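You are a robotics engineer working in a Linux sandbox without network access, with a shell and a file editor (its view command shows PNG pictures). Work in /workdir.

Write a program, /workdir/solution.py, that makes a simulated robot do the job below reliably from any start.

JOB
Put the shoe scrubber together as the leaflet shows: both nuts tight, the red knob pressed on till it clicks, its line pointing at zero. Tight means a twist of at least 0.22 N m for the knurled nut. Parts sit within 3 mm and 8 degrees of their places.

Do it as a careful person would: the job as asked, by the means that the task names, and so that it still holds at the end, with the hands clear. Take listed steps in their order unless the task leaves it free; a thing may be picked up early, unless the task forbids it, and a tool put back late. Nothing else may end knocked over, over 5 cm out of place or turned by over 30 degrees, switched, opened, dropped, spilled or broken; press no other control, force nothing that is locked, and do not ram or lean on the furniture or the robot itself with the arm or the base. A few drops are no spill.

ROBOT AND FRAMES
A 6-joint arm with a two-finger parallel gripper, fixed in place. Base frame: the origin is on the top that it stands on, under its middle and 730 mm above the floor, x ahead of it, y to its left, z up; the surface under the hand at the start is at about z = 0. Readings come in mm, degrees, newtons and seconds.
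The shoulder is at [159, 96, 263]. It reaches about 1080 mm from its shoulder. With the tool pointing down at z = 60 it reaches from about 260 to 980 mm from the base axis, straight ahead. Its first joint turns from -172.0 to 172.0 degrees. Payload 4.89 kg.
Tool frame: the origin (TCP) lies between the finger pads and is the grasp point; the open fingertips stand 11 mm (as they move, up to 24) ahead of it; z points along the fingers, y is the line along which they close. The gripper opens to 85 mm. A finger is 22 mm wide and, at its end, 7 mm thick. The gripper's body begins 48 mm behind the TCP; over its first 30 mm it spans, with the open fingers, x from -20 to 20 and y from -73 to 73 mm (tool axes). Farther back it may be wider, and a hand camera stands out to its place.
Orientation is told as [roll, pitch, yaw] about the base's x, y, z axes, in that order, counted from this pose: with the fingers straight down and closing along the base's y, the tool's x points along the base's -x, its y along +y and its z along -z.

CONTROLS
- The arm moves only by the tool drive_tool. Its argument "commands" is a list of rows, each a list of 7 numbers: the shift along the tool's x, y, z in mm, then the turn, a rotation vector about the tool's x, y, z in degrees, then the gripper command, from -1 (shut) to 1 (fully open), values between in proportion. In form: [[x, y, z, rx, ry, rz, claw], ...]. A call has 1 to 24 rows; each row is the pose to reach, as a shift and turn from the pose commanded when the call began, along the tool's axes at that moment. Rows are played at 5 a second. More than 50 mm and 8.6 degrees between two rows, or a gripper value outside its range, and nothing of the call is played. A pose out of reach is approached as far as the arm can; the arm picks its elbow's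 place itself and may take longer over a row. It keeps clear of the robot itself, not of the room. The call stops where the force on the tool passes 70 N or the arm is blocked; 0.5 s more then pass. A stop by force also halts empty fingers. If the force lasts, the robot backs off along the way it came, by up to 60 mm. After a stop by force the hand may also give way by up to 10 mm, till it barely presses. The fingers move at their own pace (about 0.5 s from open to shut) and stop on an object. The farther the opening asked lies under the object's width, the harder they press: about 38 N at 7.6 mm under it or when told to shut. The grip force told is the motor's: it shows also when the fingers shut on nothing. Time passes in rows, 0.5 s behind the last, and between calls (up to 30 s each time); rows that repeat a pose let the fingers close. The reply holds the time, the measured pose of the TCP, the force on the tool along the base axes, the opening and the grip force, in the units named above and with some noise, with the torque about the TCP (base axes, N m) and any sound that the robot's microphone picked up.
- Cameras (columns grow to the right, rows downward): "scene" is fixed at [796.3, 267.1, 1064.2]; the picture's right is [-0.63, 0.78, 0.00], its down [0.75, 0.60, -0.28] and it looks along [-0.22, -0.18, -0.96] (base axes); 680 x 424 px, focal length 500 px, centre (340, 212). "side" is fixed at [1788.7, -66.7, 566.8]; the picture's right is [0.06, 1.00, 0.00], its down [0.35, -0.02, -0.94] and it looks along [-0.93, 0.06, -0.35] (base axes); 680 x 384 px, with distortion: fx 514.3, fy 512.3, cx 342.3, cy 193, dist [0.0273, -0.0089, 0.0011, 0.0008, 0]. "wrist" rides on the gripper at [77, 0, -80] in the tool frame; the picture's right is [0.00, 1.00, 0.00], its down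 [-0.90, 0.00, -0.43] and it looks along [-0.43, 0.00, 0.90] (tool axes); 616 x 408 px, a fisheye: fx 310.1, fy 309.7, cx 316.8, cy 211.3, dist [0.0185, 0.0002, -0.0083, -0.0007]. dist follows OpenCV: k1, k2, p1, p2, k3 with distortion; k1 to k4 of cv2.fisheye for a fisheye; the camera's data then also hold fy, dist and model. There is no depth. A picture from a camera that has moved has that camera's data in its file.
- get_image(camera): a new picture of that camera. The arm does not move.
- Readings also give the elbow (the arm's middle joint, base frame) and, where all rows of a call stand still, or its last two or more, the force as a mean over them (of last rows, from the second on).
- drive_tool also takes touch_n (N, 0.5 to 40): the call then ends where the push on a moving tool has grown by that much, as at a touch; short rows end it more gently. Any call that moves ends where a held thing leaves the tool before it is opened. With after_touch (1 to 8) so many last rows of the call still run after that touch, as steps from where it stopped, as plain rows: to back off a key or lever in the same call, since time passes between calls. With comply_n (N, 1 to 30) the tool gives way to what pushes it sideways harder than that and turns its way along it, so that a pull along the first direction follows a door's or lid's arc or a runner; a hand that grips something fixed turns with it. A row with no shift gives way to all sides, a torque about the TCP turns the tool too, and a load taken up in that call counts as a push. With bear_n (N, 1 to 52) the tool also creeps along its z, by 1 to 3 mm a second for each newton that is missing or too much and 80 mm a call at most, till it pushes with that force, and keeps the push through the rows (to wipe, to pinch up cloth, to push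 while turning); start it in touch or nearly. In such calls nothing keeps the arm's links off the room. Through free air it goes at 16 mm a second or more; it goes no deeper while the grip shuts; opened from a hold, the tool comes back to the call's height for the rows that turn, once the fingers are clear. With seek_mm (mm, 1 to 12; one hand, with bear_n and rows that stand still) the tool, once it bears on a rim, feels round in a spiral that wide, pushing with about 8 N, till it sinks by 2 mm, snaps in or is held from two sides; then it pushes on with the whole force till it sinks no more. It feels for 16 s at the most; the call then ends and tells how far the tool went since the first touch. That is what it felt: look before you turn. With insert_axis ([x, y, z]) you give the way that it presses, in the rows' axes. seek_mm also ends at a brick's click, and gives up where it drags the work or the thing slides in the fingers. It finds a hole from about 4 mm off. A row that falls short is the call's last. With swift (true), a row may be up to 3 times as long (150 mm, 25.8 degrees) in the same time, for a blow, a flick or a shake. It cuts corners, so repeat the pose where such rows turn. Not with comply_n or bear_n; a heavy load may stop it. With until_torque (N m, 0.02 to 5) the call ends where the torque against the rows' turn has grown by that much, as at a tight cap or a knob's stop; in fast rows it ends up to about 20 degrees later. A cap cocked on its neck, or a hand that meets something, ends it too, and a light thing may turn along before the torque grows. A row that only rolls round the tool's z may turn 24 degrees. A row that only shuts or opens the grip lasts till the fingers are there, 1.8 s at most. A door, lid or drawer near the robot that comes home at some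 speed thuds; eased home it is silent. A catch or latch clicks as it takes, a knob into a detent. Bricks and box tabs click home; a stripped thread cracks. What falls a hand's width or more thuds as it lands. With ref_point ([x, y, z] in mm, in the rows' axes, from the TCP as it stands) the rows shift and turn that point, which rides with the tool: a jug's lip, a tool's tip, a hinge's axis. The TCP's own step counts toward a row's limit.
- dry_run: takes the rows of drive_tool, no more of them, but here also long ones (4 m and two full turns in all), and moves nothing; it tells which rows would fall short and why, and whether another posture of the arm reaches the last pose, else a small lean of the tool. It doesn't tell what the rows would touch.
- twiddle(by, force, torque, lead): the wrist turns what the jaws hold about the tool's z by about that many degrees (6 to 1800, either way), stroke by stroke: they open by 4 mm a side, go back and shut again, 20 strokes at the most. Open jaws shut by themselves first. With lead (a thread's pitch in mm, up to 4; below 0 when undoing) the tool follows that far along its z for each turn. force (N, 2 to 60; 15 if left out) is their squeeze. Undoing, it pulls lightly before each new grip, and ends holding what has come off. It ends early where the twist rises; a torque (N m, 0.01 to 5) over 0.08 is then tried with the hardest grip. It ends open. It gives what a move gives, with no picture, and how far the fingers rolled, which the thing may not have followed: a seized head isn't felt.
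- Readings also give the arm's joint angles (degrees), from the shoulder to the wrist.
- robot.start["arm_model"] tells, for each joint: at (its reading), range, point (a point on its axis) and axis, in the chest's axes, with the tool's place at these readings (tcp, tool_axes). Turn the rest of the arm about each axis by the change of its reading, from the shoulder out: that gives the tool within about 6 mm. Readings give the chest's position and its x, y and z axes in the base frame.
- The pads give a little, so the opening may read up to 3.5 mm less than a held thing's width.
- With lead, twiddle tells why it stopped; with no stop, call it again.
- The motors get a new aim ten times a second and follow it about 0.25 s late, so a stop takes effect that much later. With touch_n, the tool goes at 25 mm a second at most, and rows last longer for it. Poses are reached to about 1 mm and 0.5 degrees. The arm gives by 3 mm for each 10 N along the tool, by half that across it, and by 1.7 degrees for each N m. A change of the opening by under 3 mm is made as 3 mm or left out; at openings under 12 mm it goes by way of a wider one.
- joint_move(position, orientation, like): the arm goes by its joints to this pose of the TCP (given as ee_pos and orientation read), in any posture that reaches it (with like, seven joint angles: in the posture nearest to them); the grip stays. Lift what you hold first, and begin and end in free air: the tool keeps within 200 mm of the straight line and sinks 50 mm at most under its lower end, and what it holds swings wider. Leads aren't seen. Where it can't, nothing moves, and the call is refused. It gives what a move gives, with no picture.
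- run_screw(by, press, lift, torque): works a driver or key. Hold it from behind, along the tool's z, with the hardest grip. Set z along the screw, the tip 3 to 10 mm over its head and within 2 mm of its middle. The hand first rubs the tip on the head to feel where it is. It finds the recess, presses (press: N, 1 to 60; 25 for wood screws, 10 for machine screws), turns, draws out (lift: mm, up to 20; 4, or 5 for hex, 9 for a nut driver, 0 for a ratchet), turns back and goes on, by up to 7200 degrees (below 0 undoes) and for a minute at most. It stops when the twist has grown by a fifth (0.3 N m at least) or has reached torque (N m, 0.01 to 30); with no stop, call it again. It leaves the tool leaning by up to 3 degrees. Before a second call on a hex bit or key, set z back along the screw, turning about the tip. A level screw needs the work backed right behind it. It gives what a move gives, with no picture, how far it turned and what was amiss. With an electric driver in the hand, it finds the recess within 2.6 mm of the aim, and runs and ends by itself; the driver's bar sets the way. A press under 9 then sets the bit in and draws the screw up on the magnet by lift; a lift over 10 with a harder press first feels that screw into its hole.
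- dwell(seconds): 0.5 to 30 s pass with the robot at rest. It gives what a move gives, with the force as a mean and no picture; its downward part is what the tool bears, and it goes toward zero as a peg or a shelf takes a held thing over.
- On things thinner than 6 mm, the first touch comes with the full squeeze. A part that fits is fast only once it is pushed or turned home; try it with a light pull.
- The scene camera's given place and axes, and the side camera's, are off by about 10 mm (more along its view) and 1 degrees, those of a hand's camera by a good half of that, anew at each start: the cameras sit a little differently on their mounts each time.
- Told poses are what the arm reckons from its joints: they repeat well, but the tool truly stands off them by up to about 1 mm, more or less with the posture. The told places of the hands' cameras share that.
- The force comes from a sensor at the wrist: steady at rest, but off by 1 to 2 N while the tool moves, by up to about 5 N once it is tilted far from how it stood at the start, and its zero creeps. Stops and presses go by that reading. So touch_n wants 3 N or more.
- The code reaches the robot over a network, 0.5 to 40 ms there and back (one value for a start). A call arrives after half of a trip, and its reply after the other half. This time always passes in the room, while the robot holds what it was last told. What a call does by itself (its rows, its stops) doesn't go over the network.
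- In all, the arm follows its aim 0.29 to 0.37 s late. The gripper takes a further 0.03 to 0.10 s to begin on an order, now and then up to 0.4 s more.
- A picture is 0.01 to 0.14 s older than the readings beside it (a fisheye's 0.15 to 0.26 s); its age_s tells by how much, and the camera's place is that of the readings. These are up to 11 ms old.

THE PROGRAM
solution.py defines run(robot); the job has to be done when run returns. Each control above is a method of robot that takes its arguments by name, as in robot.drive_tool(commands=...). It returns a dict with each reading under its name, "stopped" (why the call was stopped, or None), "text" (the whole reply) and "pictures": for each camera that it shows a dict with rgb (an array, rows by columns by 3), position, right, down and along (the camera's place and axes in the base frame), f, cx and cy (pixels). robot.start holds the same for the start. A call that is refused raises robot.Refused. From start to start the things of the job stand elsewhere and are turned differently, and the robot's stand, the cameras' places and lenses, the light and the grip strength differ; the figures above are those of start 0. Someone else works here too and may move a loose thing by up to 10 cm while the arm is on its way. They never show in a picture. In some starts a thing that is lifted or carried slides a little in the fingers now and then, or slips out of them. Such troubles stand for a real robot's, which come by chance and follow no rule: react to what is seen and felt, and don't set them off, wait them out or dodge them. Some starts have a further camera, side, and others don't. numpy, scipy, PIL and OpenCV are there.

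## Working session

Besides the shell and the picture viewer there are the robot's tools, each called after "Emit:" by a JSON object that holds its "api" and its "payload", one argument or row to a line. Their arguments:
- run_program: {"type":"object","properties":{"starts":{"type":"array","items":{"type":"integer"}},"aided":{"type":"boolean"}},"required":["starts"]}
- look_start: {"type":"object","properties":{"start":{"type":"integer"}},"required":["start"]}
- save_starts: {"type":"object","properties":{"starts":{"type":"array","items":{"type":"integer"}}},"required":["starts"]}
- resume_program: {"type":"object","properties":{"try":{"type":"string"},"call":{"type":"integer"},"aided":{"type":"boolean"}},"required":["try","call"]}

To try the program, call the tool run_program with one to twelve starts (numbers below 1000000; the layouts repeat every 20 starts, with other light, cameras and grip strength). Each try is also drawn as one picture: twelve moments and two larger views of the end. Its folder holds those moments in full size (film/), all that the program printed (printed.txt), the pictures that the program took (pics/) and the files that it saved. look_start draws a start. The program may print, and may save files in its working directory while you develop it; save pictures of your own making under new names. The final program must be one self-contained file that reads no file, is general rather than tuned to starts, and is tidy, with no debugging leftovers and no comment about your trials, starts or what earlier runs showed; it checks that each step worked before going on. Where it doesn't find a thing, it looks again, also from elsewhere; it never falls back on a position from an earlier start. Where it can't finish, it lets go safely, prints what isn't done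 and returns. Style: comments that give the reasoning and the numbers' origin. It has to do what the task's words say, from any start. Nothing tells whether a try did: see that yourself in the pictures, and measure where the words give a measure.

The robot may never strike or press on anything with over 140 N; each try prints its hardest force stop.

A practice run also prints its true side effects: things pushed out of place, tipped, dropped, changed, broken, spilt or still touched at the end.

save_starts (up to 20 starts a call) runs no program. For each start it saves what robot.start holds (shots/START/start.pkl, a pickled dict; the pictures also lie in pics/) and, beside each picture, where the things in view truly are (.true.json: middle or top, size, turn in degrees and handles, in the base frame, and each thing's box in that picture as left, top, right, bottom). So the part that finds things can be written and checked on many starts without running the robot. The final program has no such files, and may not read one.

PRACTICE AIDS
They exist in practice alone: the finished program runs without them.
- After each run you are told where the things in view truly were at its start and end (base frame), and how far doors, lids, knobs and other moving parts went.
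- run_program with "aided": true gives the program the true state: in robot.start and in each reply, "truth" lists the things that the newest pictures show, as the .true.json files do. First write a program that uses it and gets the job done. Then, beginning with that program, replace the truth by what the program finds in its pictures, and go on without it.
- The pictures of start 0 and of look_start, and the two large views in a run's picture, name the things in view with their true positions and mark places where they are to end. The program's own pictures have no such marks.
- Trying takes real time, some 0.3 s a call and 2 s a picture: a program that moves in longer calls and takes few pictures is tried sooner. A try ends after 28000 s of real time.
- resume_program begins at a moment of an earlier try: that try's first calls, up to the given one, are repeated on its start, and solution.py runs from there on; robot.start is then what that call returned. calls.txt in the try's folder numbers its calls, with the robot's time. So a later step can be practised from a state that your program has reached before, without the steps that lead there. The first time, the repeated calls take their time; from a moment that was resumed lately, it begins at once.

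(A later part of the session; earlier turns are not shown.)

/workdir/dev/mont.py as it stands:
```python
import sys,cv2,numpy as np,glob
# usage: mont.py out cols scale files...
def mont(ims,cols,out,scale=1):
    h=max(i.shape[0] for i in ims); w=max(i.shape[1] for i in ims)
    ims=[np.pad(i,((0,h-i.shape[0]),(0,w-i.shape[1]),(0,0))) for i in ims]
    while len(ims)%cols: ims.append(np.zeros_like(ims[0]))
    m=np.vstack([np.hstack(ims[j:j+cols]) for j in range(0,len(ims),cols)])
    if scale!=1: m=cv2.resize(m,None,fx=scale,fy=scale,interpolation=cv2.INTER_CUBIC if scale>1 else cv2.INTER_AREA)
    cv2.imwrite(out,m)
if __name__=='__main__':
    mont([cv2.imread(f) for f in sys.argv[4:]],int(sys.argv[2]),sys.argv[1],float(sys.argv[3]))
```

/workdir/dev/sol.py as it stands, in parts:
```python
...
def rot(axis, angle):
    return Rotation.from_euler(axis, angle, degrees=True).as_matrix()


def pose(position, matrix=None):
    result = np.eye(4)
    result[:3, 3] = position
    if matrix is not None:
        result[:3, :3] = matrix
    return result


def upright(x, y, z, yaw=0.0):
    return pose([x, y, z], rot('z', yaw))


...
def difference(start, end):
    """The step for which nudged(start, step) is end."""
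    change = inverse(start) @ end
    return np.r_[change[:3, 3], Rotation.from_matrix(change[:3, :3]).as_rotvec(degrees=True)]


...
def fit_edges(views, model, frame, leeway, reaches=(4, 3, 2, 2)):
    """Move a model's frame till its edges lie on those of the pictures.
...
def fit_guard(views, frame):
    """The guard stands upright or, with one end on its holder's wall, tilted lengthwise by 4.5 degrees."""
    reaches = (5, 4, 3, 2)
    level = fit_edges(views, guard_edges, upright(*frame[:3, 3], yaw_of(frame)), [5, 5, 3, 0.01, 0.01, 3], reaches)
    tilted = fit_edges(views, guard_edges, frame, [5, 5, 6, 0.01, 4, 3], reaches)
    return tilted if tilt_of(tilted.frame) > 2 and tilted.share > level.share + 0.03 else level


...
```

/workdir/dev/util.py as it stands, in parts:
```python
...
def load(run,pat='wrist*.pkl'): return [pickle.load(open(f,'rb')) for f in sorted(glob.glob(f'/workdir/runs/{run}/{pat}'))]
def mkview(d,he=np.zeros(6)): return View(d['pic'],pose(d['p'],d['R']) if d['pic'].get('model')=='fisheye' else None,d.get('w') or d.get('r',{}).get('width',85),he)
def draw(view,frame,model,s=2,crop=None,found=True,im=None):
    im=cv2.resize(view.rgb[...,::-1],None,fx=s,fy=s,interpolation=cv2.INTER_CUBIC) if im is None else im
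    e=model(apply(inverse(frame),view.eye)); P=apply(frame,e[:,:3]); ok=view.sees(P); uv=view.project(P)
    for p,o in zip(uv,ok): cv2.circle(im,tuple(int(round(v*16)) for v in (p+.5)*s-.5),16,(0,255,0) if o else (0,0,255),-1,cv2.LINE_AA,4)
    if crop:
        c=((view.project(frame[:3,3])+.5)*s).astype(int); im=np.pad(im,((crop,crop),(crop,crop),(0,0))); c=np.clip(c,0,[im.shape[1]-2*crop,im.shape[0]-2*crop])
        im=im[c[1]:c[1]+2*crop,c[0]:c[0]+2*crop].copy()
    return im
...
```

Emit:
{"api": "resume_program", "payload": {
  "try": "045_start1013",
  "call": 409,
  "aided": true
}}

```text
start 1013: the program ran to its end; ended at 1639 s after 365 calls; force stops 0; side effects: none; picture: runs/046_start1013/film.png
truly, at the start (base frame, mm): scrubber base middle [309.0, -438.0, 82.0], turned -162.0 degrees; seal collar middle [318.0, -730.0, 11.0], turned -90.0 degrees; blue brush disc middle [321.0, -107.0, 17.0], turned -72.0 degrees; yellow brush disc middle [231.0, -223.0, 17.0], turned -92.0 degrees; white brush disc middle [410.0, -763.0, 17.0], turned -80.0 degrees; seal collar middle [244.0, -717.0, 11.0], turned -115.0 degrees; blue brush disc middle [392.0, -867.0, 17.0], turned -115.0 degrees; yellow brush disc middle [332.0, -213.0, 17.0], turned -79.0 degrees; white brush disc middle [220.0, -118.0, 17.0], turned -106.0 degrees; splash guard middle [418.0, -150.0, 59.0], turned -84.0 degrees; soap cup middle [294.0, -871.0, 27.0], turned -100.0 degrees; knurled nut middle [306.0, -801.0, 15.0], turned -100.0 degrees; knurled nut middle [232.0, -788.0, 15.0], turned -100.0 degrees; speed knob middle [204.0, -870.0, 14.0], turned 59.0 degrees
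truly, at the end (base frame, mm): scrubber base middle [309.0, -437.0, 82.0], turned -162.0 degrees; seal collar middle [400.0, -394.0, 65.0], turned -71.0 degrees; blue brush disc middle [276.0, -433.0, 85.0], turned -72.0 degrees; yellow brush disc middle [400.0, -394.0, 111.0], turned -71.0 degrees; white brush disc middle [400.0, -394.0, 137.0], turned -73.0 degrees; seal collar middle [276.0, -433.0, 65.0], turned -73.0 degrees; blue brush disc middle [400.0, -394.0, 85.0], turned -70.0 degrees; yellow brush disc middle [276.0, -433.0, 111.0], turned -73.0 degrees; white brush disc middle [276.0, -433.0, 137.0], turned -163.0 degrees; splash guard middle [333.0, -478.0, 116.0], turned 18.0 degrees; soap cup middle [294.0, -871.0, 27.0], turned -100.0 degrees; knurled nut middle [400.0, -394.0, 161.0], turned -87.0 degrees; knurled nut middle [276.0, -433.0, 161.0], turned -106.0 degrees; speed knob middle [204.0, -870.0, 14.0], turned 59.0 degrees; shoe scrubber leaflet middle [645.0, -500.0, 133.0], turned -96.0 degrees; dark parts tray middle [324.0, -802.0, 6.0], turned -100.0 degrees
Attempt 1: the splash guard would not go into its channel.
Attempt 2: the splash guard would not go into its channel.
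Attempt 3: the splash guard would not go into its channel.
Attempt 4: the splash guard would not go into its channel.
Attempt 5: the splash guard would not go into its channel.
Attempt 6: the splash guard would not go into its channel.
Attempt 7: the part slipped out of the fingers.
Attempt 8: the splash guard is not where it was.
8 attempts failed
```

```bash
cd /workdir; ls runs | tail -3; grep -v "  seen \(knurled\|seal\|white\|soap\|speed\)" runs/046_start1013/log.txt | head -120 | cut -c1-220
```

```text
045_start1017
045_start1019
046_start1013
  #1 drive 4  t 942.6 [417.1, -131.2, 161.8] [0.1, 0.1, -84.2] F [-1.79, 1.42, -0.55] Tz -0.01 w 85.1 0.1 j -40.9 -2.0 43.3  
  #2 drive 20  t 947.3 [264.7, -447.6, 329.6] [0.1, -0.1, -75.8] F [-1.64, 0.87, -0.2] Tz 0.01 w 85.1 0.1 j -81.3 -0.2 -5.5  
  #3 PIC wrist000
  #4 drive 8  t 949.6 [352.7, -425.8, 329.9] [0.1, -0.1, -75.8] F [-1.41, 1.34, 0.01] Tz 0.0 w 85.1 0.1 j -70.6 3.2 5.3  
  #5 PIC wrist001
refind_base [ 308.49 -437.16   -0.71] -162.30458804538503 0.8201219512195121 328
  #6 drive 13  t 953.6 [387.0, -180.1, 330.4] [-0.2, 24.1, -42.7] F [-1.78, 0.81, -0.69] Tz -0.03 w 85.1 0.0 j -48.2 -2.8 -5.1  
  #7 PIC wrist002
  #8 drive 10  t 956.3 [448.0, -114.2, 330.6] [0.1, 16.2, -42.5] F [-1.37, 0.77, -0.96] Tz -0.01 w 85.1 0.0 j -36.8 -4.0 5.5  
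  #9 PIC wrist003
  seen guard 0.76 fit [ 417.88 -150.06  119.35] 0.53 ERR [-0.1 -3.1 -1.6] yaw -1 tilt 4
  #10 PIC scene004
  #11 drive 20  t 963.1 [393.6, -676.2, 330.5] [0.1, 3.4, -74.0] F [-1.4, 1.4, -0.5] Tz 0.0 w 85.1 0.1 j -74.0 38.5 0.0  
  #12 drive 15  t 966.8 [251.0, -828.4, 329.6] [-0.1, 0.3, -83.4] F [-1.42, 1.95, 0.26] Tz 0.0 w 85.1 0.0 j -86.1 57.1 -2.7  
  #13 PIC wrist005
  #14 drive 10  t 969.5 [333.6, -805.4, 330.1] [0.1, -0.1, -83.0] F [-1.28, 1.84, -0.7] Tz 0.01 w 85.1 0.1 j -80.3 56.7 2.7  
  #15 PIC wrist006
  #16 drive 22  t 976.2 [443.3, -364.9, 328.9] [-0.3, 0.0, -53.5] F [-1.62, 1.4, -0.27] Tz 0.01 w 85.1 0.0 j -58.1 5.0 -4.6  
  #17 PIC wrist007
  #18 drive 9  t 978.7 [514.9, -309.6, 330.2] [0.1, 0.0, -53.0] F [-1.12, 1.87, -0.3] Tz 0.0 w 85.1 0.1 j -48.4 7.8 4.6  
  #19 PIC wrist008
  seen guard 0.47 fit [ 421.5  -174.13  118.2 ] 0.66 ERR [  3.5 -27.1  -2.8] yaw -1 tilt 4
  #20 drive 20  t 985.4 [285.4, -755.0, 329.5] [0.1, 0.1, -82.2] F [-1.8, 1.1, 0.1] Tz -0.01 w 85.1 0.0 j -83.2 42.1 -1.0  
  #21 drive 12  t 988.5 [159.3, -845.8, 330.2] [0.3, 0.0, -89.1] F [-1.22, 1.81, -0.39] Tz 0.0 w 85.1 0.1 j -92.4 57.2 -3.3  
  #22 PIC wrist009
  #23 drive 10  t 991.2 [244.6, -830.6, 329.3] [-0.1, -0.3, -89.6] F [-1.75, 1.76, -0.29] Tz 0.02 w 85.1 0.0 j -86.5 56.4 3.1  
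  #24 PIC wrist010
  #25 drive 20  t 997.5 [533.7, -465.0, 330.8] [0.0, 0.4, -52.2] F [-1.0, 0.8, 0.2] Tz 0.0 w 85.1 0.0 j -56.1 23.3 -3.9  
  #26 drive 4  t 998.9 [532.6, -464.9, 330.5] [0.0, -0.1, -52.2] F [-1.01, 1.79, 0.25] Tz 0.01 w 85.1 0.1 j -56.2 22.9 -4.0  
  #27 PIC wrist011
  #28 drive 10  t 1001.7 [604.6, -409.6, 329.7] [0.0, -0.1, -52.2] F [-1.6, 1.26, 0.48] Tz 0.01 w 85.1 0.1 j -48.3 25.5 3.9  
  #29 PIC wrist012
  #30 drive 16  t 1007.6 [315.8, -250.6, 329.9] [0.1, 24.0, -61.3] F [-2.64, 0.62, -1.83] Tz -0.08 w 85.1 0.1 j -65.3 -5.3 -3.6  
  #31 PIC wrist013
  #32 drive 10  t 1010.3 [380.7, -179.5, 329.7] [-0.1, 24.0, -61.9] F [-1.52, 1.12, -1.37] Tz -0.04 w 85.1 0.1 j -53.1 -5.2 8.0  
  #33 PIC wrist014
  seen guard 0.89 fit [ 418.36 -150.3   118.65] 0.57 ERR [ 0.4 -3.3 -2.4] yaw -1 tilt 4
  #34 drive 15  t 1015.3 [151.3, -346.4, 330.4] [-0.1, 24.0, -92.8] F [-2.74, 1.22, -1.78] Tz -0.12 w 85.1 0.2 j -96.1 -5.3 -3.0  
  #35 PIC wrist015
  #36 drive 10  t 1018.0 [247.8, -317.5, 330.5] [0.2, 23.9, -93.1] F [-1.7, 1.23, -1.8] Tz -0.08 w 85.1 0.0 j -83.6 -5.3 8.7  
  #37 PIC wrist016
  seen guard 0.8 fit [ 380.28 -172.35  113.99] 0.16 ERR [-37.7 -25.4  -7. ] yaw -6 tilt 4
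  seen guard 0.67 fit [ 372.58 -197.94  113.88] 0.04 ERR [-45.4 -50.9  -7.1] yaw 7 tilt 4
  seen guard 0.58 fit [ 275.59 -110.78  114.34] 0.28 ERR [-142.4   36.2   -6.7] yaw 90 tilt 4
  seen guard 0.56 fit [ 377.57 -193.42  113.82] 0.05 ERR [-40.4 -46.4  -7.2] yaw 19 tilt 4
  seen guard 0.5 fit [ 387.88 -186.27  113.61] 0.07 ERR [-30.1 -39.3  -7.4] yaw 27 tilt 4
  seen guard 0.47 fit [ 389.52 -125.29  114.02] 0.0 ERR [-28.5  21.7  -7. ] yaw -12 tilt 4
  #38 drive 12  t 1022.6 [128.0, -420.9, 329.7] [-0.3, 8.1, -93.0] F [-1.49, 0.94, -1.09] Tz -0.01 w 85.1 0.0 j -98.5 -5.0 -5.5  
  #39 PIC wrist017
  #40 drive 8  t 1024.9 [216.2, -425.4, 330.1] [0.4, 8.1, -92.9] F [-1.47, 0.95, -0.36] Tz -0.03 w 85.1 0.0 j -87.7 -1.6 5.2  
  #41 PIC wrist018
  seen guard 0.54 fit [ 214.37 -687.56  114.01] 0.02 ERR [-203.6 -540.6   -7. ] yaw -30 tilt 4
  seen guard 0.53 fit [ 196.13 -690.58  114.  ] 0.02 ERR [-221.9 -543.6   -7. ] yaw -36 tilt 4
  seen guard 0.51 fit [ 303.17 -283.24  112.88] 0.1 ERR [-114.8 -136.2   -8.1] yaw 56 tilt 4
  seen guard 0.5 fit [ 224.63 -685.05  114.01] 0.04 ERR [-193.4 -538.    -7. ] yaw -30 tilt 4
  seen guard 0.48 fit [ 203.2  -229.59  114.03] 0.04 ERR [-214.8  -82.6   -7. ] yaw 45 tilt 4
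  seen guard 0.45 fit [ 289.64 -631.05  114.16] 0.04 ERR [-128.4 -484.    -6.8] yaw -76 tilt 4
  #42 drive 12  t 1029.3 [116.7, -613.7, 330.0] [-0.1, -0.1, -92.9] F [-1.09, 1.03, -0.39] Tz 0.0 w 85.1 0.1 j -97.2 16.6 -4.4  
  #43 PIC wrist019
  #44 drive 10  t 1032.1 [207.0, -618.1, 330.5] [-0.1, -0.1, -92.8] F [-1.02, 1.09, -0.31] Tz 0.0 w 85.1 0.1 j -88.7 19.2 4.1  
  #45 PIC wrist020
  #46 drive 10  t 1036.4 [263.7, -705.0, 329.4] [-0.1, 0.3, -80.9] F [-1.38, 1.03, 0.04] Tz 0.0 w 85.1 0.0 j -84.4 33.3 -3.5  
  #47 PIC wrist021
  #48 drive 10  t 1039.1 [352.9, -689.8, 330.4] [0.2, -0.1, -80.9] F [-0.91, 1.17, 0.24] Tz 0.0 w 85.1 0.0 j -77.3 35.4 3.6  
  #49 PIC wrist022
  #50 drive 10  t 1043.6 [451.6, -639.7, 330.2] [0.0, -0.1, -65.5] F [-1.37, 1.8, 0.25] Tz 0.0 w 85.1 0.0 j -68.8 35.6 -3.3  
  #51 PIC wrist023
  #52 drive 10  t 1046.3 [533.0, -602.5, 329.3] [0.0, -0.1, -65.5] F [-1.16, 1.49, -0.01] Tz 0.01 w 85.1 0.1 j -61.9 38.2 3.6  
  #53 PIC wrist024
  #54 drive 16  t 1051.7 [264.5, -449.0, 331.0] [-0.3, 0.1, -75.5] F [-1.63, 1.55, -0.19] Tz 0.01 w 85.1 0.2 j -81.1 0.1 -5.6  
  #55 PIC wrist025
  #56 drive 8  t 1054.0 [351.5, -427.1, 330.3] [0.2, -0.1, -76.1] F [-0.66, 1.08, 0.14] Tz 0.0 w 85.1 0.2 j -70.8 3.2 5.3  
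  #57 PIC wrist026
  seen guard 0.62 fit [ 319.27 -349.8   172.32] 0.39 ERR [ -98.7 -202.8   51.3] yaw -78 tilt 4
  seen guard 0.48 fit [ 312.15 -466.45  170.13] 0.34 ERR [-105.9 -319.4   49.1] yaw -78 tilt 4
  #58 drive 19  t 1059.8 [727.8, -468.6, 329.6] [0.0, 0.3, -41.3] F [-1.46, 1.21, 0.06] Tz 0.0 w 85.1 0.0 j -44.5 47.8 -3.2  
  #59 PIC wrist027
  #60 drive 10  t 1062.5 [786.9, -403.6, 330.3] [-0.1, -0.3, -41.3] F [-1.37, 1.15, 0.03] Tz 0.0 w 85.1 0.1 j -38.3 50.8 3.0  
  #61 PIC wrist028
  #62 drive 12  t 1066.9 [721.8, -227.7, 330.4] [0.1, -0.1, -26.4] F [-1.79, 1.2, -0.22] Tz 0.01 w 85.1 0.1 j -30.1 28.1 -3.6  
  #63 PIC wrist029
  #64 drive 10  t 1069.6 [761.0, -146.8, 330.5] [0.1, -0.1, -26.4] F [-1.71, 1.42, 0.13] Tz 0.0 w 85.1 0.2 j -22.6 30.4 3.8  
  #65 PIC wrist030
  #66 drive 14  t 1074.4 [546.4, -47.9, 330.9] [-0.1, 0.3, -16.2] F [-1.85, 1.0, 0.03] Tz 0.0 w 85.1 0.0 j -21.5 -0.5 -5.3  
  #67 PIC wrist031
  #68 drive 10  t 1077.1 [570.1, 39.6, 330.5] [0.3, 0.0, -15.8] F [-1.4, 1.14, 0.08] Tz 0.0 w 85.1 0.1 j -10.9 2.5 4.9  
  #69 PIC wrist032
  seen guard 0.55 fit [ 415.62 -134.43  115.7 ] 0.56 ERR [-2.4 12.6 -5.3] yaw 0 tilt 4
  #70 drive 11  t 1081.5 [417.0, 28.4, 330.2] [-0.3, 23.9, -13.4] F [-2.2, -0.16, -0.53] Tz -0.02 w 85.1 0.1 j -16.4 -5.4 -2.7  
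  #71 PIC wrist033
  #72 drive 10  t 1084.2 [406.1, 127.2, 329.9] [0.0, 24.2, -13.2] F [-1.31, 0.23, -0.41] Tz -0.04 w 85.1 0.0 j -3.8 -4.9 8.6  
  #73 PIC wrist034
  seen guard 0.51 fit [ 222.97 -139.37  115.32] 0.51 ERR [-195.     7.6   -5.7] yaw 0 tilt 4
  #74 drive 20  t 1090.2 [341.8, -226.2, 329.7] [0.5, 24.0, -61.9] F [-2.3, 0.3, -1.9] Tz -0.07 w 85.1 0.1 j -61.1 -5.2 0.7  
  #75 drive 15  t 1093.9 [173.2, -339.3, 330.3] [-0.4, 24.1, -89.5] F [-2.02, -0.09, -1.55] Tz -0.07 w 85.1 0.0 j -92.4 -5.2 -2.6  
  #76 PIC wrist035
  #77 drive 10  t 1096.6 [267.9, -304.7, 330.2] [-0.1, 23.7, -89.4] F [-1.6, 0.65, -1.05] Tz -0.09 w 85.1 0.1 j -79.7 -5.3 8.9  
  #78 PIC wrist036
  seen guard 0.68 fit [ 357.89 -191.75  113.54] 0.05 ERR [-60.1 -44.8  -7.5] yaw -9 tilt 4
  seen guard 0.58 fit [ 357.64 -174.05  120.3 ] 0.14 ERR [-60.4 -27.   -0.7] yaw -20 tilt 4
  seen guard 0.52 fit [ 369.93 -233.02  114.02] 0.03 ERR [-48.1 -86.   -7. ] yaw -1 tilt 4
  #79 drive 11  t 1101.1 [152.0, -346.2, 329.8] [0.3, 24.2, -92.8] F [-1.93, 0.7, -2.23] Tz -0.05 w 85.1 0.1 j -96.3 -5.2 -3.2  
  #80 PIC wrist037
  #81 drive 10  t 1103.8 [248.1, -317.6, 329.9] [-0.2, 23.9, -93.0] F [-1.52, 0.17, -2.32] Tz -0.08 w 85.1 0.0 j -83.3 -5.1 8.9  
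  #82 PIC wrist038
  seen guard 0.52 fit [ 268.14 -209.6   114.38] 0.03 ERR [-149.9  -62.6   -6.6] yaw 4 tilt 4
  seen guard 0.47 fit [ 268.44 -205.99  113.86] 0.04 ERR [-149.6  -59.    -7.1] yaw 15 tilt 4
  #83 drive 17  t 1109.2 [117.3, -587.0, 329.6] [-0.2, 0.2, -93.1] F [-1.9, 1.03, -0.22] Tz -0.01 w 85.1 0.0 j -97.5 13.3 -4.4  
  #84 PIC wrist039
  #85 drive 10  t 1111.9 [208.1, -591.4, 330.1] [0.2, -0.2, -93.1] F [-1.8, 1.17, -0.3] Tz 0.0 w 85.1 0.1 j -88.7 15.6 4.3  
  #86 PIC wrist040
  #87 drive 17  t 1117.5 [105.3, -850.6, 329.7] [0.1, 0.0, -93.0] F [-1.77, 0.91, -0.06] Tz 0.01 w 85.1 0.1 j -96.0 57.2 -3.0  
  #88 PIC wrist041
  #89 drive 10  t 1120.2 [193.4, -840.3, 330.1] [0.1, 0.0, -93.0] F [-1.36, 1.14, -0.94] Tz 0.0 w 85.1 0.1 j -90.1 56.8 2.9  
  #90 PIC wrist042
  #91 drive 15  t 1125.5 [466.9, -747.3, 329.6] [-0.2, 0.1, -67.9] F [-1.57, 1.16, 0.08] Tz 0.0 w 85.1 0.1 j -70.4 57.1 -2.5  
  #92 PIC wrist043
  #93 drive 9  t 1128.0 [532.5, -707.2, 330.2] [0.2, 0.2, -67.9] F [-1.58, 1.41, -0.27] Tz 0.0 w 85.1 0.0 j -65.4 57.1 2.6  
  #94 PIC wrist044
  seen guard 0.63 fit [ 303.44 -721.18  113.48] 0.06 ERR [-114.6 -574.2   -7.5] yaw -2 tilt 4
```

```bash
cd /workdir; n=$(grep -n "^grip " runs/046_start1013/log.txt | head -1 | cut -d: -f1); sed -n "$((n-8)),$((n+110))p" runs/046_start1013/log.txt | cut -c1-200
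```

```text
  seen guard 0.58 fit [ 321.2  -766.11  113.88] 0.08 ERR [ -96.8 -619.1   -7.1] yaw -44 tilt 4
  seen guard 0.55 fit [ 311.16 -756.51  114.96] 0.11 ERR [-106.8 -609.5   -6. ] yaw -53 tilt 4
  seen guard 0.51 fit [ 290.95 -741.91  113.64] 0.07 ERR [-127.1 -594.9   -7.4] yaw -62 tilt 4
  #95 drive 11  t 1132.8 [642.4, -621.0, 329.1] [0.0, -0.1, -52.9] F [-1.24, 1.16, -0.38] Tz 0.01 w 85.1 0.0 j -55.9 56.8 -3.0  
  #96 PIC wrist045
  #97 drive 9  t 1135.3 [698.2, -563.7, 330.0] [-0.1, -0.2, -53.4] F [-1.67, 0.87, -0.23] Tz 0.01 w 85.1 0.0 j -50.5 56.9 3.0  
  #98 PIC wrist046
  #99 dry every row is in reach
grip splash guard 7 274.79143860580814 0 10
  #100 dry every row is in reach
  #101 drive 20  t 1141.4 [469.0, -158.1, 235.9] [0.1, 4.4, -85.0] F [-1.5, 1.7, -0.2] Tz -0.01 w 85.1 0.0 j -40.8 -1.0 44.1  
  #102 drive 5  t 1143.1 [470.5, -158.6, 229.0] [0.0, 4.5, -85.5] F [-1.86, 0.88, -0.5] Tz 0.01 w 85.1 0.1 j -40.7 -0.2 44.6  
  #103 PIC wrist047
measure [ 421.17 -174.23  119.2 ] 95.2 0.61 tilted 5.3 0.62 newest 0.54 ERR [  3.2 -27.2  -1.8] yaw -1 tilt 4
  #104 dry every row is in reach
grip splash guard 7 275.21310855388515 0 10
  #105 drive 10  t 1146.3 [419.8, -158.3, 167.0] [0.3, 4.3, -84.6] F [-0.98, 0.56, -0.49] Tz 0.0 w 26.4 0.1 j -45.6 -0.3 38.9  
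  #106 PIC wrist048
measure [ 420.9  -171.58  119.11] 95.7 0.49 tilted 2.8 0.55 newest 0.48 ERR [  2.9 -24.6  -1.9] yaw -0 tilt 4
  #107 drive 10 {'touch_n': 10} t 1149.1 [418.5, -152.2, 119.6] [0.1, 2.5, -84.6] F [-1.4, 1.4, -0.4] Tz 0.02 w 26.4 0.0 j -44.2 6.1 40.3  
  #108 drive 3  t 1150.3 [419.0, -151.4, 119.4] [0.1, 2.5, -85.1] F [-1.29, 1.37, -0.2] Tz 0.01 w 26.4 0.0 j -44.1 6.2 41.0  
  #109 drive 4  t 1152.0 [419.0, -151.4, 119.5] [0.0, 2.5, -84.9] F [-1.78, 0.93, 0.13] Tz 0.17 w 4.0 37.0 j -44.1 6.2 40.8  
  #110 PIC wrist049
gripped [-0.    0.    0.    0.   -0.06 -0.73] 0.62 ERR [  1.9 -24.6  -1.9] yaw 0 tilt 4
  #111 drive 8  t 1154.4 [419.2, -151.5, 168.9] [0.5, 2.7, -84.9] F [-1.84, 1.43, -1.47] Tz -0.01 w 4.0 36.8 j -44.4 -1.3 40.5  
  #112 PIC wrist050
held [-0.   -0.2  -0.   -0.    0.   -0.07] 0.94 0.94 ERR [  2.3 -24.7  -2.6] yaw -0 tilt 4
  #113 drive 20  t 1159.1 [342.0, -492.5, 340.9] [-0.1, -0.3, 18.0] F [-1.3, 1.2, -0.7] Tz 0.0 w 4.0 36.9 j -74.0 9.7 -92.0  
  #114 drive 4  t 1160.6 [342.0, -492.4, 340.6] [-0.1, -0.3, 17.9] F [-1.52, 1.24, -0.64] Tz 0.01 w 4.0 37.6 j -74.0 9.7 -91.9  
  #115 PIC wrist051
held [-0.   -0.16 -0.   -0.    0.    0.21] 0.76 0.76 ERR [20.1  7.3  4.2] yaw -0 tilt 0
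follow_base [-0.29  0.27 -0.04 -0.12] 0.87 144
  #116 drive 20 {'touch_n': 12.0} t 1165.3 [341.1, -492.8, 241.9] [0.0, -0.3, 17.4] F [-1.6, 1.1, -1.6] Tz 0.01 w 4.0 36.8 j -74.1 14.7 -91.5  
  #117 drive 13 {'touch_n': 12.0} t 1168.6 [341.9, -492.3, 192.4] [-0.1, 0.0, 17.8] F [-1.76, 0.72, -0.79] Tz 0.02 w 4.0 37.2 j -73.9 18.4 -91.6  
  #118 PIC wrist052
held [-0.    0.31 -0.   -0.    0.   -0.4 ] 0.82 0.82 ERR [20.2  7.   3.9] yaw -1 tilt 1
follow_base [-0.6  -0.53  0.05 -0.08] 0.86 66
  #119 drive 3  t 1169.9 [343.4, -490.6, 196.4] [-0.5, -4.9, 17.8] F [-1.96, 0.89, 0.39] Tz 0.0 w 4.0 37.4 j -75.8 17.5 -93.6  
  #120 drive 7 {'touch_n': 9} t 1171.5 [344.3, -490.6, 190.0] [-0.2, -5.1, 17.7] F [-1.4, 0.3, -1.2] Tz 0.0 w 4.0 37.7 j -75.8 18.2 -93.5 STOP stopped in row 5: the force on the tool changed by as muc
feed 0 [-12.02  -0.49  16.96] True
  #121 drive 3  t 1172.8 [343.2, -488.9, 195.1] [0.0, -5.5, 17.7] F [-1.74, 1.22, -1.49] Tz -0.03 w 4.0 37.6 j -76.1 17.5 -93.8  
  #122 drive 6 {'touch_n': 9} t 1174.4 [343.4, -489.4, 188.6] [0.0, -5.4, 17.5] F [-2.1, 1.0, -1.0] Tz -0.01 w 4.0 37.7 j -76.0 18.2 -93.5 STOP stopped in row 6: the force on the tool changed by as mu
feed -2 [-12.13  -2.52  15.2 ] True
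  #123 drive 4  t 1175.9 [344.7, -492.9, 195.6] [-0.5, -5.5, 18.0] F [-1.75, 1.16, -1.24] Tz -0.02 w 4.0 37.0 j -76.0 17.9 -94.0  
  #124 drive 7 {'touch_n': 9} t 1177.7 [345.0, -492.3, 187.2] [-0.1, -4.8, 18.3] F [-1.5, 1.6, 1.2] Tz 0.0 w 4.0 37.2 j -75.7 18.7 -94.0 STOP stopped in row 6: the force on the tool changed by as much
feed 2 [-11.57   1.89  14.53] True
  #125 drive 4  t 1179.2 [342.7, -488.0, 195.1] [-0.5, -5.7, 17.8] F [-1.66, 1.08, -1.82] Tz -0.02 w 4.0 37.6 j -76.2 17.2 -94.0  
  #126 drive 6 {'touch_n': 9} t 1180.9 [342.1, -488.2, 186.8] [-1.0, -4.9, 17.5] F [-1.1, 0.1, -1.7] Tz -0.01 w 4.0 37.5 j -75.9 17.8 -93.3 STOP stopped in row 6: the force on the tool changed by as m
feed -4 [-10.24  -2.16  14.  ] True
  #127 drive 4  t 1182.4 [345.6, -493.9, 195.7] [0.8, -5.4, 18.3] F [-1.8, 1.09, -1.2] Tz -0.01 w 4.0 37.5 j -75.9 18.4 -94.2  
  #128 drive 7 {'touch_n': 9} t 1184.2 [345.8, -493.4, 186.6] [0.6, -5.1, 17.9] F [-3.1, 2.8, -0.9] Tz -0.02 w 4.0 37.0 j -75.7 19.1 -93.7 STOP stopped in row 6: the force on the tool changed by as mu
feed 4 [-12.6    1.36  13.58] True
TROUBLE the splash guard would not go into its channel
  #129 drive 17  t 1188.3 [344.7, -492.4, 347.7] [-0.3, -5.4, 18.0] F [-1.1, 1.09, -1.23] Tz -0.02 w 4.0 37.3 j -76.0 9.0 -93.9  
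  #130 drive 20  t 1193.0 [266.0, -448.0, 439.9] [-0.2, 0.1, -75.9] F [-1.91, 0.82, -0.65] Tz 0.02 w 4.0 37.3 j -81.0 -2.3 -5.1  
  #131 PIC wrist053
  #132 drive 8  t 1195.3 [352.8, -425.6, 440.7] [0.1, 0.1, -75.5] F [-1.04, 1.01, -1.18] Tz 0.01 w 4.0 37.3 j -70.6 0.9 4.9  
  #133 PIC wrist054
refind_base [ 308.33 -437.45   -0.62] -162.52049026600693 0.8291139240506329 316
  #134 drive 18  t 1200.4 [341.1, -492.4, 340.4] [-0.2, -0.5, 17.6] F [-1.9, 1.19, -0.47] Tz 0.02 w 4.0 37.0 j -74.2 9.5 -91.8  
  #135 PIC wrist055
held [-0.   -0.05 -0.   -0.    0.    0.15] 0.76 0.76 ERR [23.4  7.9  8.1] yaw -1 tilt 6
follow_base [-0.72  0.02 -0.05  0.09] 0.85 144
  #136 drive 4  t 1201.9 [336.6, -476.8, 340.7] [-0.4, 0.0, 17.6] F [-1.65, 1.34, -1.06] Tz 0.01 w 4.0 37.4 j -73.9 7.4 -91.6  
  #137 drive 20 {'touch_n': 16.0} t 1206.6 [336.8, -476.8, 261.7] [-0.3, 0.0, 18.1] F [-1.8, 0.9, -0.6] Tz 0.02 w 4.0 37.5 j -73.9 11.3 -92.1  
  #138 drive 20 {'touch_n': 16.0} t 1211.3 [337.2, -476.2, 185.4] [-0.2, -0.7, 17.7] F [-1.7, 0.8, 1.5] Tz 0.01 w 4.0 37.1 j -74.2 17.1 -91.9  
  #139 drive 6 {'touch_n': 16.0} t 1212.9 [337.2, -477.6, 178.6] [-0.2, -0.8, 17.7] F [-1.3, 0.3, 1.2] Tz -0.03 w 4.0 37.6 j -74.3 17.8 -91.9 STOP stopped in row 5: the force on the tool changed by as
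stood guard 11.847133627278595 True
  #140 drive 4  t 1214.6 [337.4, -477.4, 178.4] [0.0, 0.1, 17.6] F [-2.03, 0.87, 0.74] Tz 0.0 w 18.0 0.1 j -73.8 18.0 -91.4  
  #141 drive 5  t 1216.3 [336.7, -476.5, 166.7] [0.0, -0.2, 18.0] F [-1.24, 0.81, -0.51] Tz 0.02 w 18.0 0.0 j -74.1 18.9 -92.0  
  #142 drive 4  t 1218.0 [336.7, -476.6, 166.6] [0.0, -0.2, 17.9] F [-1.16, 0.65, -0.35] Tz -0.02 w 4.0 37.4 j -74.1 18.9 -92.0  
  #143 PIC wrist056
gripped [ 0.   -0.66  0.    0.   -0.    0.16] 0.75 ERR [21.1  7.1 -3.7] yaw -0 tilt 1
  #144 drive 7  t 1220.1 [336.3, -476.4, 206.8] [0.0, -0.2, 18.0] F [-2.01, 1.34, -1.24] Tz -0.02 w 4.0 37.6 j -74.1 15.3 -92.0  
  #145 drive 8 {'touch_n': 12.0} t 1222.4 [341.8, -492.5, 192.7] [0.1, -0.2, 17.5] F [-1.89, 0.77, -1.2] Tz 0.01 w 4.0 37.0 j -74.0 18.5 -91.4  
  #146 PIC wrist057
held [-0.   0.2 -0.  -0.   0.   0. ] 0.95 0.95 ERR [20.3  6.9 -3.6] yaw 0 tilt 1
follow_base [-0.41 -0.41  0.03 -0.07] 0.86 64
  #147 drive 3  t 1223.7 [341.8, -492.5, 192.7] [0.1, -0.2, 17.5] F [-2.05, 0.8, -1.22] Tz 0.01 w 4.0 37.8 j -74.0 18.5 -91.4  
  #148 drive 3  t 1225.0 [342.1, -491.1, 192.4] [-0.4, -0.4, 18.0] F [-1.87, 0.89, -1.38] Tz 0.0 w 4.0 36.7 j -74.0 18.2 -92.0  
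  #149 drive 3  t 1226.2 [342.0, -492.2, 192.6] [0.1, -0.2, 17.5] F [-2.06, 0.71, -1.2] Tz -0.01 w 4.0 36.9 j -74.0 18.5 -91.4  
  #150 drive 3  t 1227.5 [343.8, -490.4, 195.2] [0.0, -5.0, 17.6] F [-1.21, 0.87, -1.03] Tz 0.0 w 4.0 36.7 j -75.8 17.8 -93.4  
  #151 drive 7 {'touch_n': 9} t 1229.5 [344.4, -491.3, 185.9] [0.1, -4.7, 17.5] F [-2.1, 1.1, -1.6] Tz -0.01 w 4.0 37.1 j -75.6 18.7 -93.1 STOP stopped in row 7: the force on the tool changed by as mu
feed 0 [-11.39  -0.09  13.41] True
  #152 drive 4  t 1231.0 [342.5, -488.7, 194.8] [0.0, -5.7, 17.9] F [-1.82, 0.78, -1.8] Tz -0.02 w 4.0 36.8 j -76.2 17.5 -94.2  
  #153 drive 6 {'touch_n': 9} t 1232.9 [342.9, -489.7, 184.3] [0.0, -4.7, 17.8] F [-1.7, 1.0, -0.5] Tz -0.03 w 4.0 37.1 j -75.8 18.5 -93.6 STOP stopped in row 6: the force on the tool changed by as mu
feed -2 [-10.44  -1.51  11.81] True
  #154 drive 4  t 1234.4 [344.9, -492.3, 195.5] [-0.1, -5.6, 17.8] F [-1.91, 1.37, -1.71] Tz -0.02 w 4.0 37.4 j -76.0 17.9 -93.9  
  #155 drive 7 {'touch_n': 9} t 1236.4 [344.8, -493.9, 184.6] [0.0, -5.2, 17.2] F [-2.0, 0.8, -1.3] Tz 0.0 w 4.0 37.4 j -75.9 19.0 -93.1 STOP stopped in row 7: the force on the tool changed by as much
feed 2 [-12.     2.34  11.5 ] True
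  #156 drive 5  t 1238.1 [342.5, -486.9, 195.1] [0.1, -5.6, 17.8] F [-1.76, 0.99, -1.32] Tz -0.02 w 4.0 37.4 j -76.1 17.3 -93.9  
  #157 drive 7 {'touch_n': 9} t 1240.2 [342.9, -487.2, 183.3] [-0.3, -4.8, 17.6] F [-1.3, 0.6, -0.8] Tz 0.0 w 4.0 37.5 j -75.8 18.3 -93.4 STOP stopped in row 7: the force on the tool changed by as muc
feed -4 [-11.39  -3.57  10.69] True
  #158 drive 5  t 1241.9 [345.3, -494.3, 195.0] [-0.2, -5.3, 17.7] F [-1.39, 0.72, -1.29] Tz -0.02 w 4.0 36.7 j -75.9 18.2 -93.6  
  #159 drive 6 {'touch_n': 9} t 1243.9 [345.2, -494.5, 182.3] [0.0, -5.1, 18.0] F [-2.2, 0.9, -0.5] Tz -0.01 w 4.0 37.2 j -75.8 19.3 -93.8 STOP stopped in row 6: the force on the tool changed by as mu
feed 4 [-11.99   4.     9.32] True
TROUBLE the splash guard would not go into its channel
  #160 drive 17  t 1248.0 [344.2, -495.4, 348.2] [0.1, -5.6, 18.0] F [-0.85, 1.01, -0.76] Tz -0.01 w 4.0 37.3 j -76.2 9.5 -94.2  
  #161 drive 20  t 1252.7 [266.2, -448.3, 440.0] [-0.2, 0.1, -75.6] F [-1.5, 0.51, -0.69] Tz 0.0 w 4.0 37.6 j -81.0 -2.2 -5.3  
  #162 PIC wrist058
  #163 drive 8  t 1255.0 [352.7, -426.1, 439.7] [0.1, -0.1, -76.2] F [-1.12, 0.99, -1.18] Tz -0.01 w 4.0 37.4 j -70.6 0.9 5.6  
  #164 PIC wrist059
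refind_base [ 308.42 -437.71   -0.56] -162.51650805920065 0.834920634920635 315
  #165 drive 18  t 1260.0 [341.9, -492.3, 340.5] [0.2, -0.2, 17.7] F [-1.36, 1.02, -1.4] Tz 0.01 w 4.0 37.0 j -74.0 9.8 -91.6  
  #166 PIC wrist060
held [ 0.   -0.04  0.    0.   -0.   -0.06] 1.0 1.0 ERR [22.3  7.2 -3.8] yaw -1 tilt 4
follow_base [-0.57 -0.29 -0.04  0.09] 0.86 145
  #167 drive 4  t 1261.6 [335.9, -477.4, 340.3] [0.1, -0.2, 18.2] F [-1.87, 0.95, -1.24] Tz 0.01 w 4.0 36.8 j -74.1 7.6 -92.3  
  #168 drive 20 {'touch_n': 16.0} t 1266.3 [336.0, -477.3, 262.5] [-0.3, -0.4, 17.7] F [-2.1, 0.7, -0.2] Tz 0.0 w 4.0 36.6 j -74.2 11.2 -91.9  
  #169 drive 20 {'touch_n': 16.0} t 1271.0 [336.6, -476.3, 183.3] [0.0, 0.1, 18.0] F [-1.5, 1.1, -0.7] Tz 0.01 w 4.0 37.4 j -73.9 17.4 -91.9  
  #170 drive 6 {'touch_n': 16.0} t 1272.8 [336.2, -478.8, 166.3] [0.0, -1.3, 17.8] F [-3.7, 0.8, 7.4] Tz 0.06 w 4.0 37.5 j -74.6 19.1 -92.4  
stood guard -0.36067936035473736 False
  #171 drive 4  t 1274.9 [336.9, -477.6, 163.0] [0.2, -0.1, 17.8] F [-2.05, 1.56, 0.35] Tz 0.0 w 18.0 0.1 j -74.0 19.4 -91.8  
  #172 drive 3  t 1276.2 [337.3, -477.2, 166.3] [0.2, -0.1, 17.8] F [-1.9, 1.97, 0.5] Tz 0.0 w 18.0 0.0 j -73.9 19.1 -91.7  
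  #173 drive 4  t 1277.9 [337.3, -477.1, 166.2] [-0.3, -0.2, 17.8] F [-1.82, 1.82, 0.41] Tz -0.02 w 4.0 37.7 j -74.0 19.0 -91.8  
  #174 PIC wrist061
gripped [ 0.    0.01  0.    0.   -0.    0.14] 0.83 ERR [21.1  7.4 -3.6] yaw -0 tilt 2
  #175 drive 7  t 1280.0 [336.8, -477.1, 206.6] [-0.3, -0.3, 17.8] F [-1.5, 0.66, -1.27] Tz -0.01 w 4.0 37.7 j -74.1 15.3 -91.9  
  #176 drive 8 {'touch_n': 12.0} t 1282.3 [341.9, -492.5, 192.3] [0.2, -0.2, 17.6] F [-2.02, 2.7, -0.81] Tz -0.02 w 4.0 37.0 j -74.0 18.6 -91.6  
```

```bash
cd /workdir/dev; cat > t5.py <<'E'
from util import *
run='046_start1013'; m=np.array([0.85,-0.83,-6.15,0.14,0.22,-0.09])
def P(n):
    d=pickle.load(open(f'/workdir/runs/{run}/wrist{n:03d}.pkl','rb')); return mkview(d,m),d['truth']
G=[t for t in P(3)[1] if t['name']=='splash guard'][0]; print(G)
T=pose([418,-150.8,120.8],rot('z',95.8)@rot('y',-4.6))
if __name__=='__main__':
    ims=[]
    for n in (2,3,13,14,47,48):
        v=P(n)[0]; ims.append(draw(v,T,guard_edges,2,300))
    mont(ims,3,'../tmp/m.png')
E
python3 t5.py
```

```text
{'name': 'splash guard', 'centre': [418.0, -147.0, 66.0], 'size': [200.0, 4.0, 110.0], 'yaw': -84.0, 'tilt': 4, 'foot_top_z': [4.0, 128.0]}
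```

View /workdir/tmp/m.png

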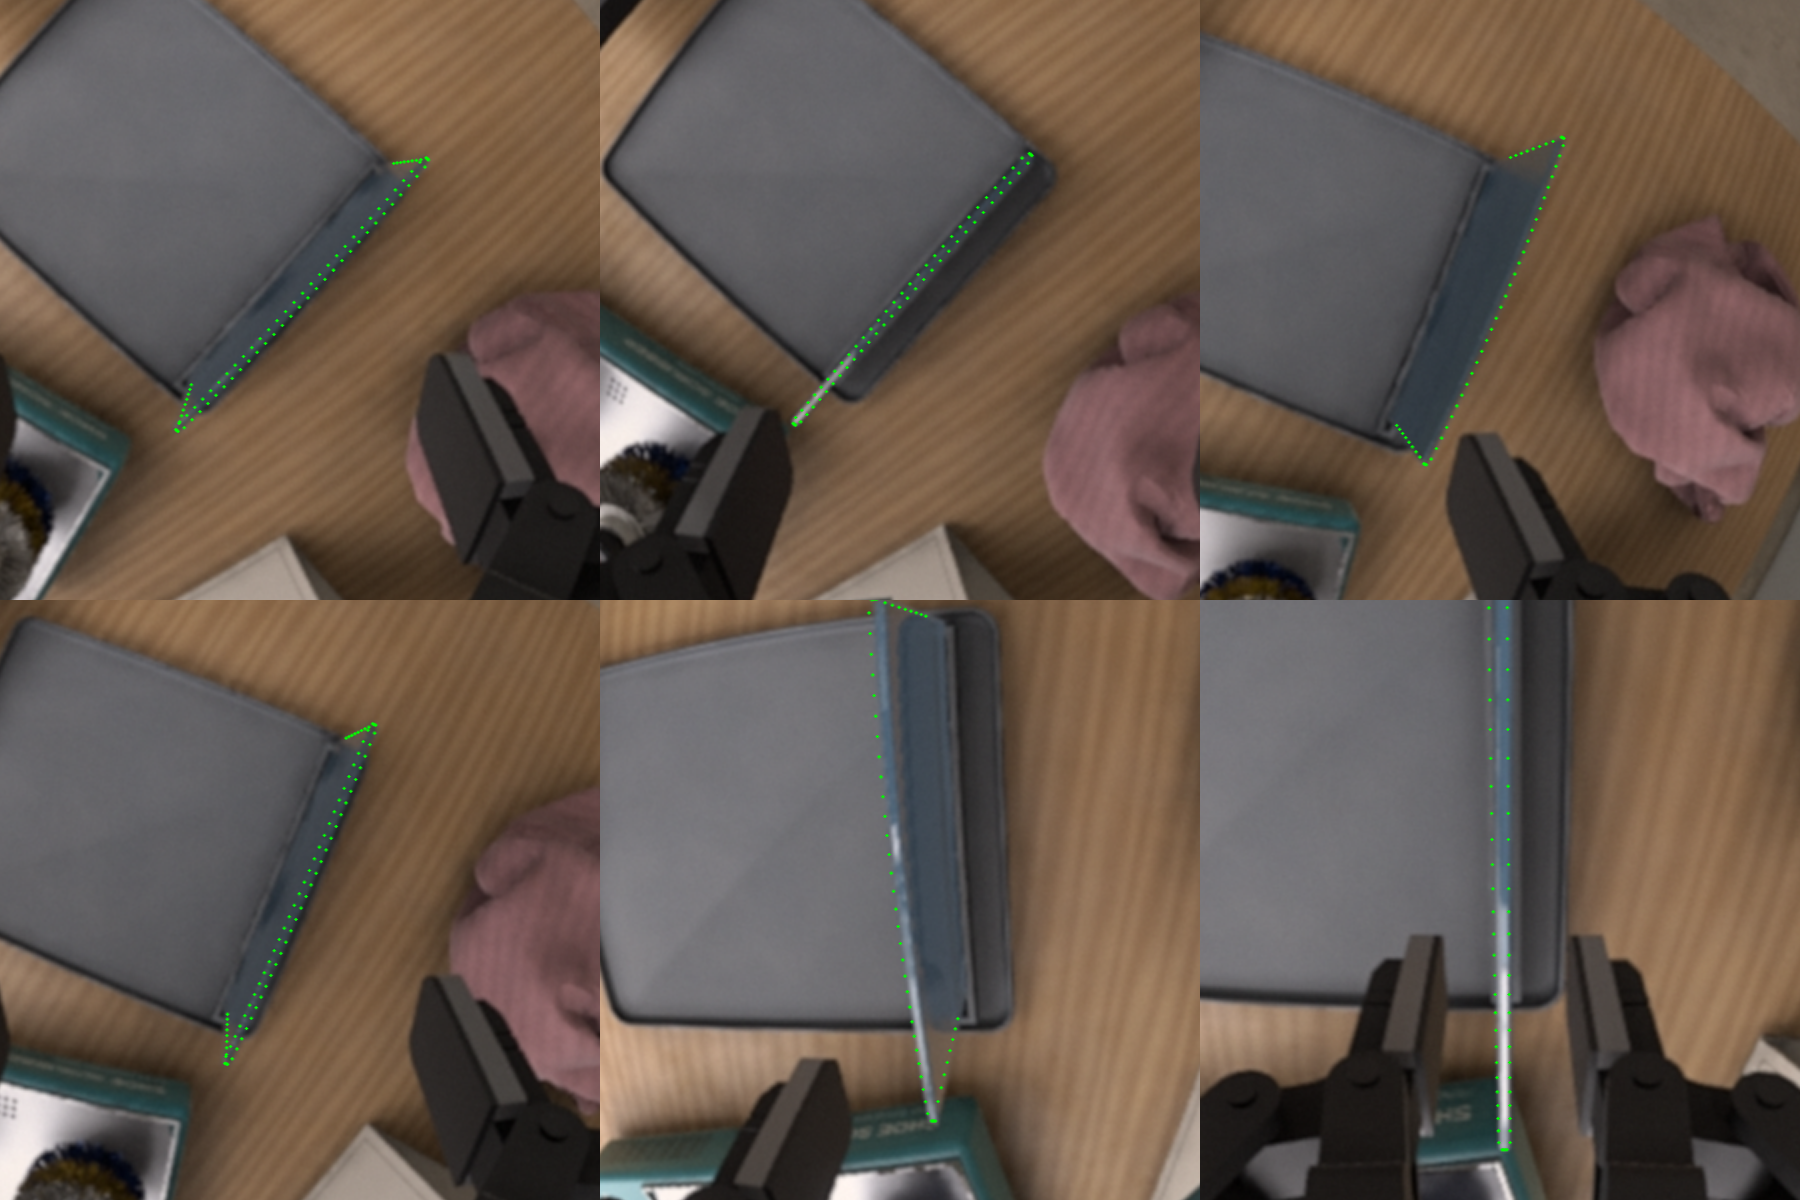

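```bash
cd /workdir/dev; cat > t6.py <<'E'
from t5 import *
def show(tag,f): d=difference(T,f.frame); print(tag,'d',d,'share',round(f.share,2),f.count)
for ns in ((2,3),(7,8),(13,14),(31,32),(7,8,47),(2,3,47),(47,),(47,48),(49,)):
    views=[P(n)[0] for n in ns]
    show(f'{ns} truth-start',fit_edges(views,guard_edges,T,[5,5,6,0.01,4,3],(5,4,3,2)))
    show(f'{ns}   +lean    ',fit_edges(views,guard_edges,T,[5,5,6,4,4,3],(5,4,3,2)))
views=[P(n)[0] for n in (7,8,47)]
S=pose([421.5,-174.13,118.2],rot('z',95.2)@rot('y',-3.8))
for x in range(-30,31,6):
    t=time.time(); f=fit_guard(views,S@upright(x,0,0)); show(f'{x} {time.time()-t:.2f}',f)
views=[P(n)[0] for n in (47,48)]
for x in range(-30,31,6):
    t=time.time(); f=fit_guard(views,S@upright(x,0,0)); show(f'{x} {time.time()-t:.2f}',f)
E
python3 t6.py
```

```text
{'name': 'splash guard', 'centre': [418.0, -147.0, 66.0], 'size': [200.0, 4.0, 110.0], 'yaw': -84.0, 'tilt': 4, 'foot_top_z': [4.0, 128.0]}
(2, 3) truth-start d [-1.19 -0.23  0.34 -0.   -1.46 -0.06] share 0.51 152
(2, 3)   +lean     d [-0.31 -0.08 -0.74  1.89  0.26 -0.29] share 0.59 152
(7, 8) truth-start d [-0.91 -0.43 -0.17 -0.   -0.11 -0.06] share 0.87 60
(7, 8)   +lean     d [-1.   -0.37 -0.01 -0.92 -0.3  -0.02] share 0.93 60
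(13, 14) truth-start d [-0.52  0.11 -0.87  0.   -0.55  0.16] share 0.64 138
(13, 14)   +lean     d [-0.38 -0.02 -1.24  1.39 -0.08 -0.01] share 0.68 138
(31, 32) truth-start d [-0.16 -1.06  1.62 -0.    1.8  -0.15] share 0.69 134
(31, 32)   +lean     d [-0.15 -1.14  1.8   0.25  1.97 -0.07] share 0.71 134
(7, 8, 47) truth-start d [-0.31 -1.24  0.95  0.   -0.76 -0.78] share 0.75 114
(7, 8, 47)   +lean     d [-0.13 -1.06  0.4  -2.37 -0.2  -0.62] share 0.79 113
(2, 3, 47) truth-start d [ 0.39 -0.29 -2.08  0.    1.34 -0.21] share 0.56 206
(2, 3, 47)   +lean     d [ 0.38 -0.26 -2.03 -2.39  1.3  -0.22] share 0.57 206
(47,) truth-start d [-0.38 -1.25  1.11  0.   -0.95 -0.86] share 0.78 54
(47,)   +lean     d [-0.33 -1.16  0.87 -1.19 -0.76 -0.83] share 0.72 54
(47, 48) truth-start d [ 0.17 -0.57 -1.4  -0.    0.88 -0.33] share 0.55 122
(47, 48)   +lean     d [ 0.16 -0.56 -1.29 -3.72  0.81 -0.32] share 0.57 122
(49,) truth-start d [-0.   -1.1  -1.39 -0.    0.67 -0.78] share 0.77 26
(49,)   +lean     d [-0.   -1.1  -1.38 -0.01  0.69 -0.78] share 0.77 26
-30 0.03 d [-56.4   -0.2   -0.13   0.02   4.6    0.46] share 0.4 144
-24 0.04 d [-47.6   -0.45   0.03  -0.04   1.44  -0.31] share 0.41 139
-18 0.04 d [-41.81  -0.1   -1.21   0.02   4.6    0.49] share 0.39 135
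-12 0.04 d [-35.64  -0.65   0.34  -0.05   0.42  -0.58] share 0.44 131
-6 0.04 d [-29.28  -0.66   0.07  -0.04   0.64  -0.52] share 0.46 127
0 0.04 d [-23.67  -0.78   0.29  -0.05   0.22  -0.59] share 0.59 128
6 0.03 d [-19.    -0.02  -2.45   0.02   4.6    0.58] share 0.5 125
12 0.03 d [-11.63   0.16  -3.38   0.03   4.6    0.64] share 0.53 120
18 0.03 d [-0.2  -0.91 -0.24 -0.05  0.19 -0.5 ] share 0.72 114
24 0.03 d [-0.33 -1.24  1.01 -0.05 -0.79 -0.8 ] share 0.76 114
30 0.03 d [ 5.98  0.18 -4.16  0.03  4.6   0.63] share 0.52 110
-30 0.02 d [-53.79  -0.83   1.78   0.01   4.6    0.26] share 0.35 102
-24 0.02 d [-47.97  -0.82   1.48   0.01   4.6    0.23] share 0.37 104
-18 0.02 d [-41.57  -0.82   1.34   0.01   4.6    0.19] share 0.4 106
-12 0.02 d [-35.52  -0.82   1.11   0.01   4.6    0.16] share 0.39 112
-6 0.03 d [-29.19  -0.83   0.98   0.     4.6    0.11] share 0.39 114
0 0.03 d [-20.86  -0.79   0.08  -0.03   1.98  -0.06] share 0.49 118
6 0.03 d [-16.83  -0.88  -0.18   0.     4.6    0.01] share 0.44 118
12 0.03 d [-9.44 -0.81 -0.36 -0.04  1.71 -0.12] share 0.48 122
18 0.03 d [-4.61 -0.83 -0.28 -0.04  1.76 -0.08] share 0.52 122
24 0.03 d [ 0.18 -0.65 -1.27 -0.04  0.94 -0.28] share 0.57 122
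30 0.03 d [ 5.53 -0.88 -0.64 -0.04  1.76 -0.12] share 0.51 122
```

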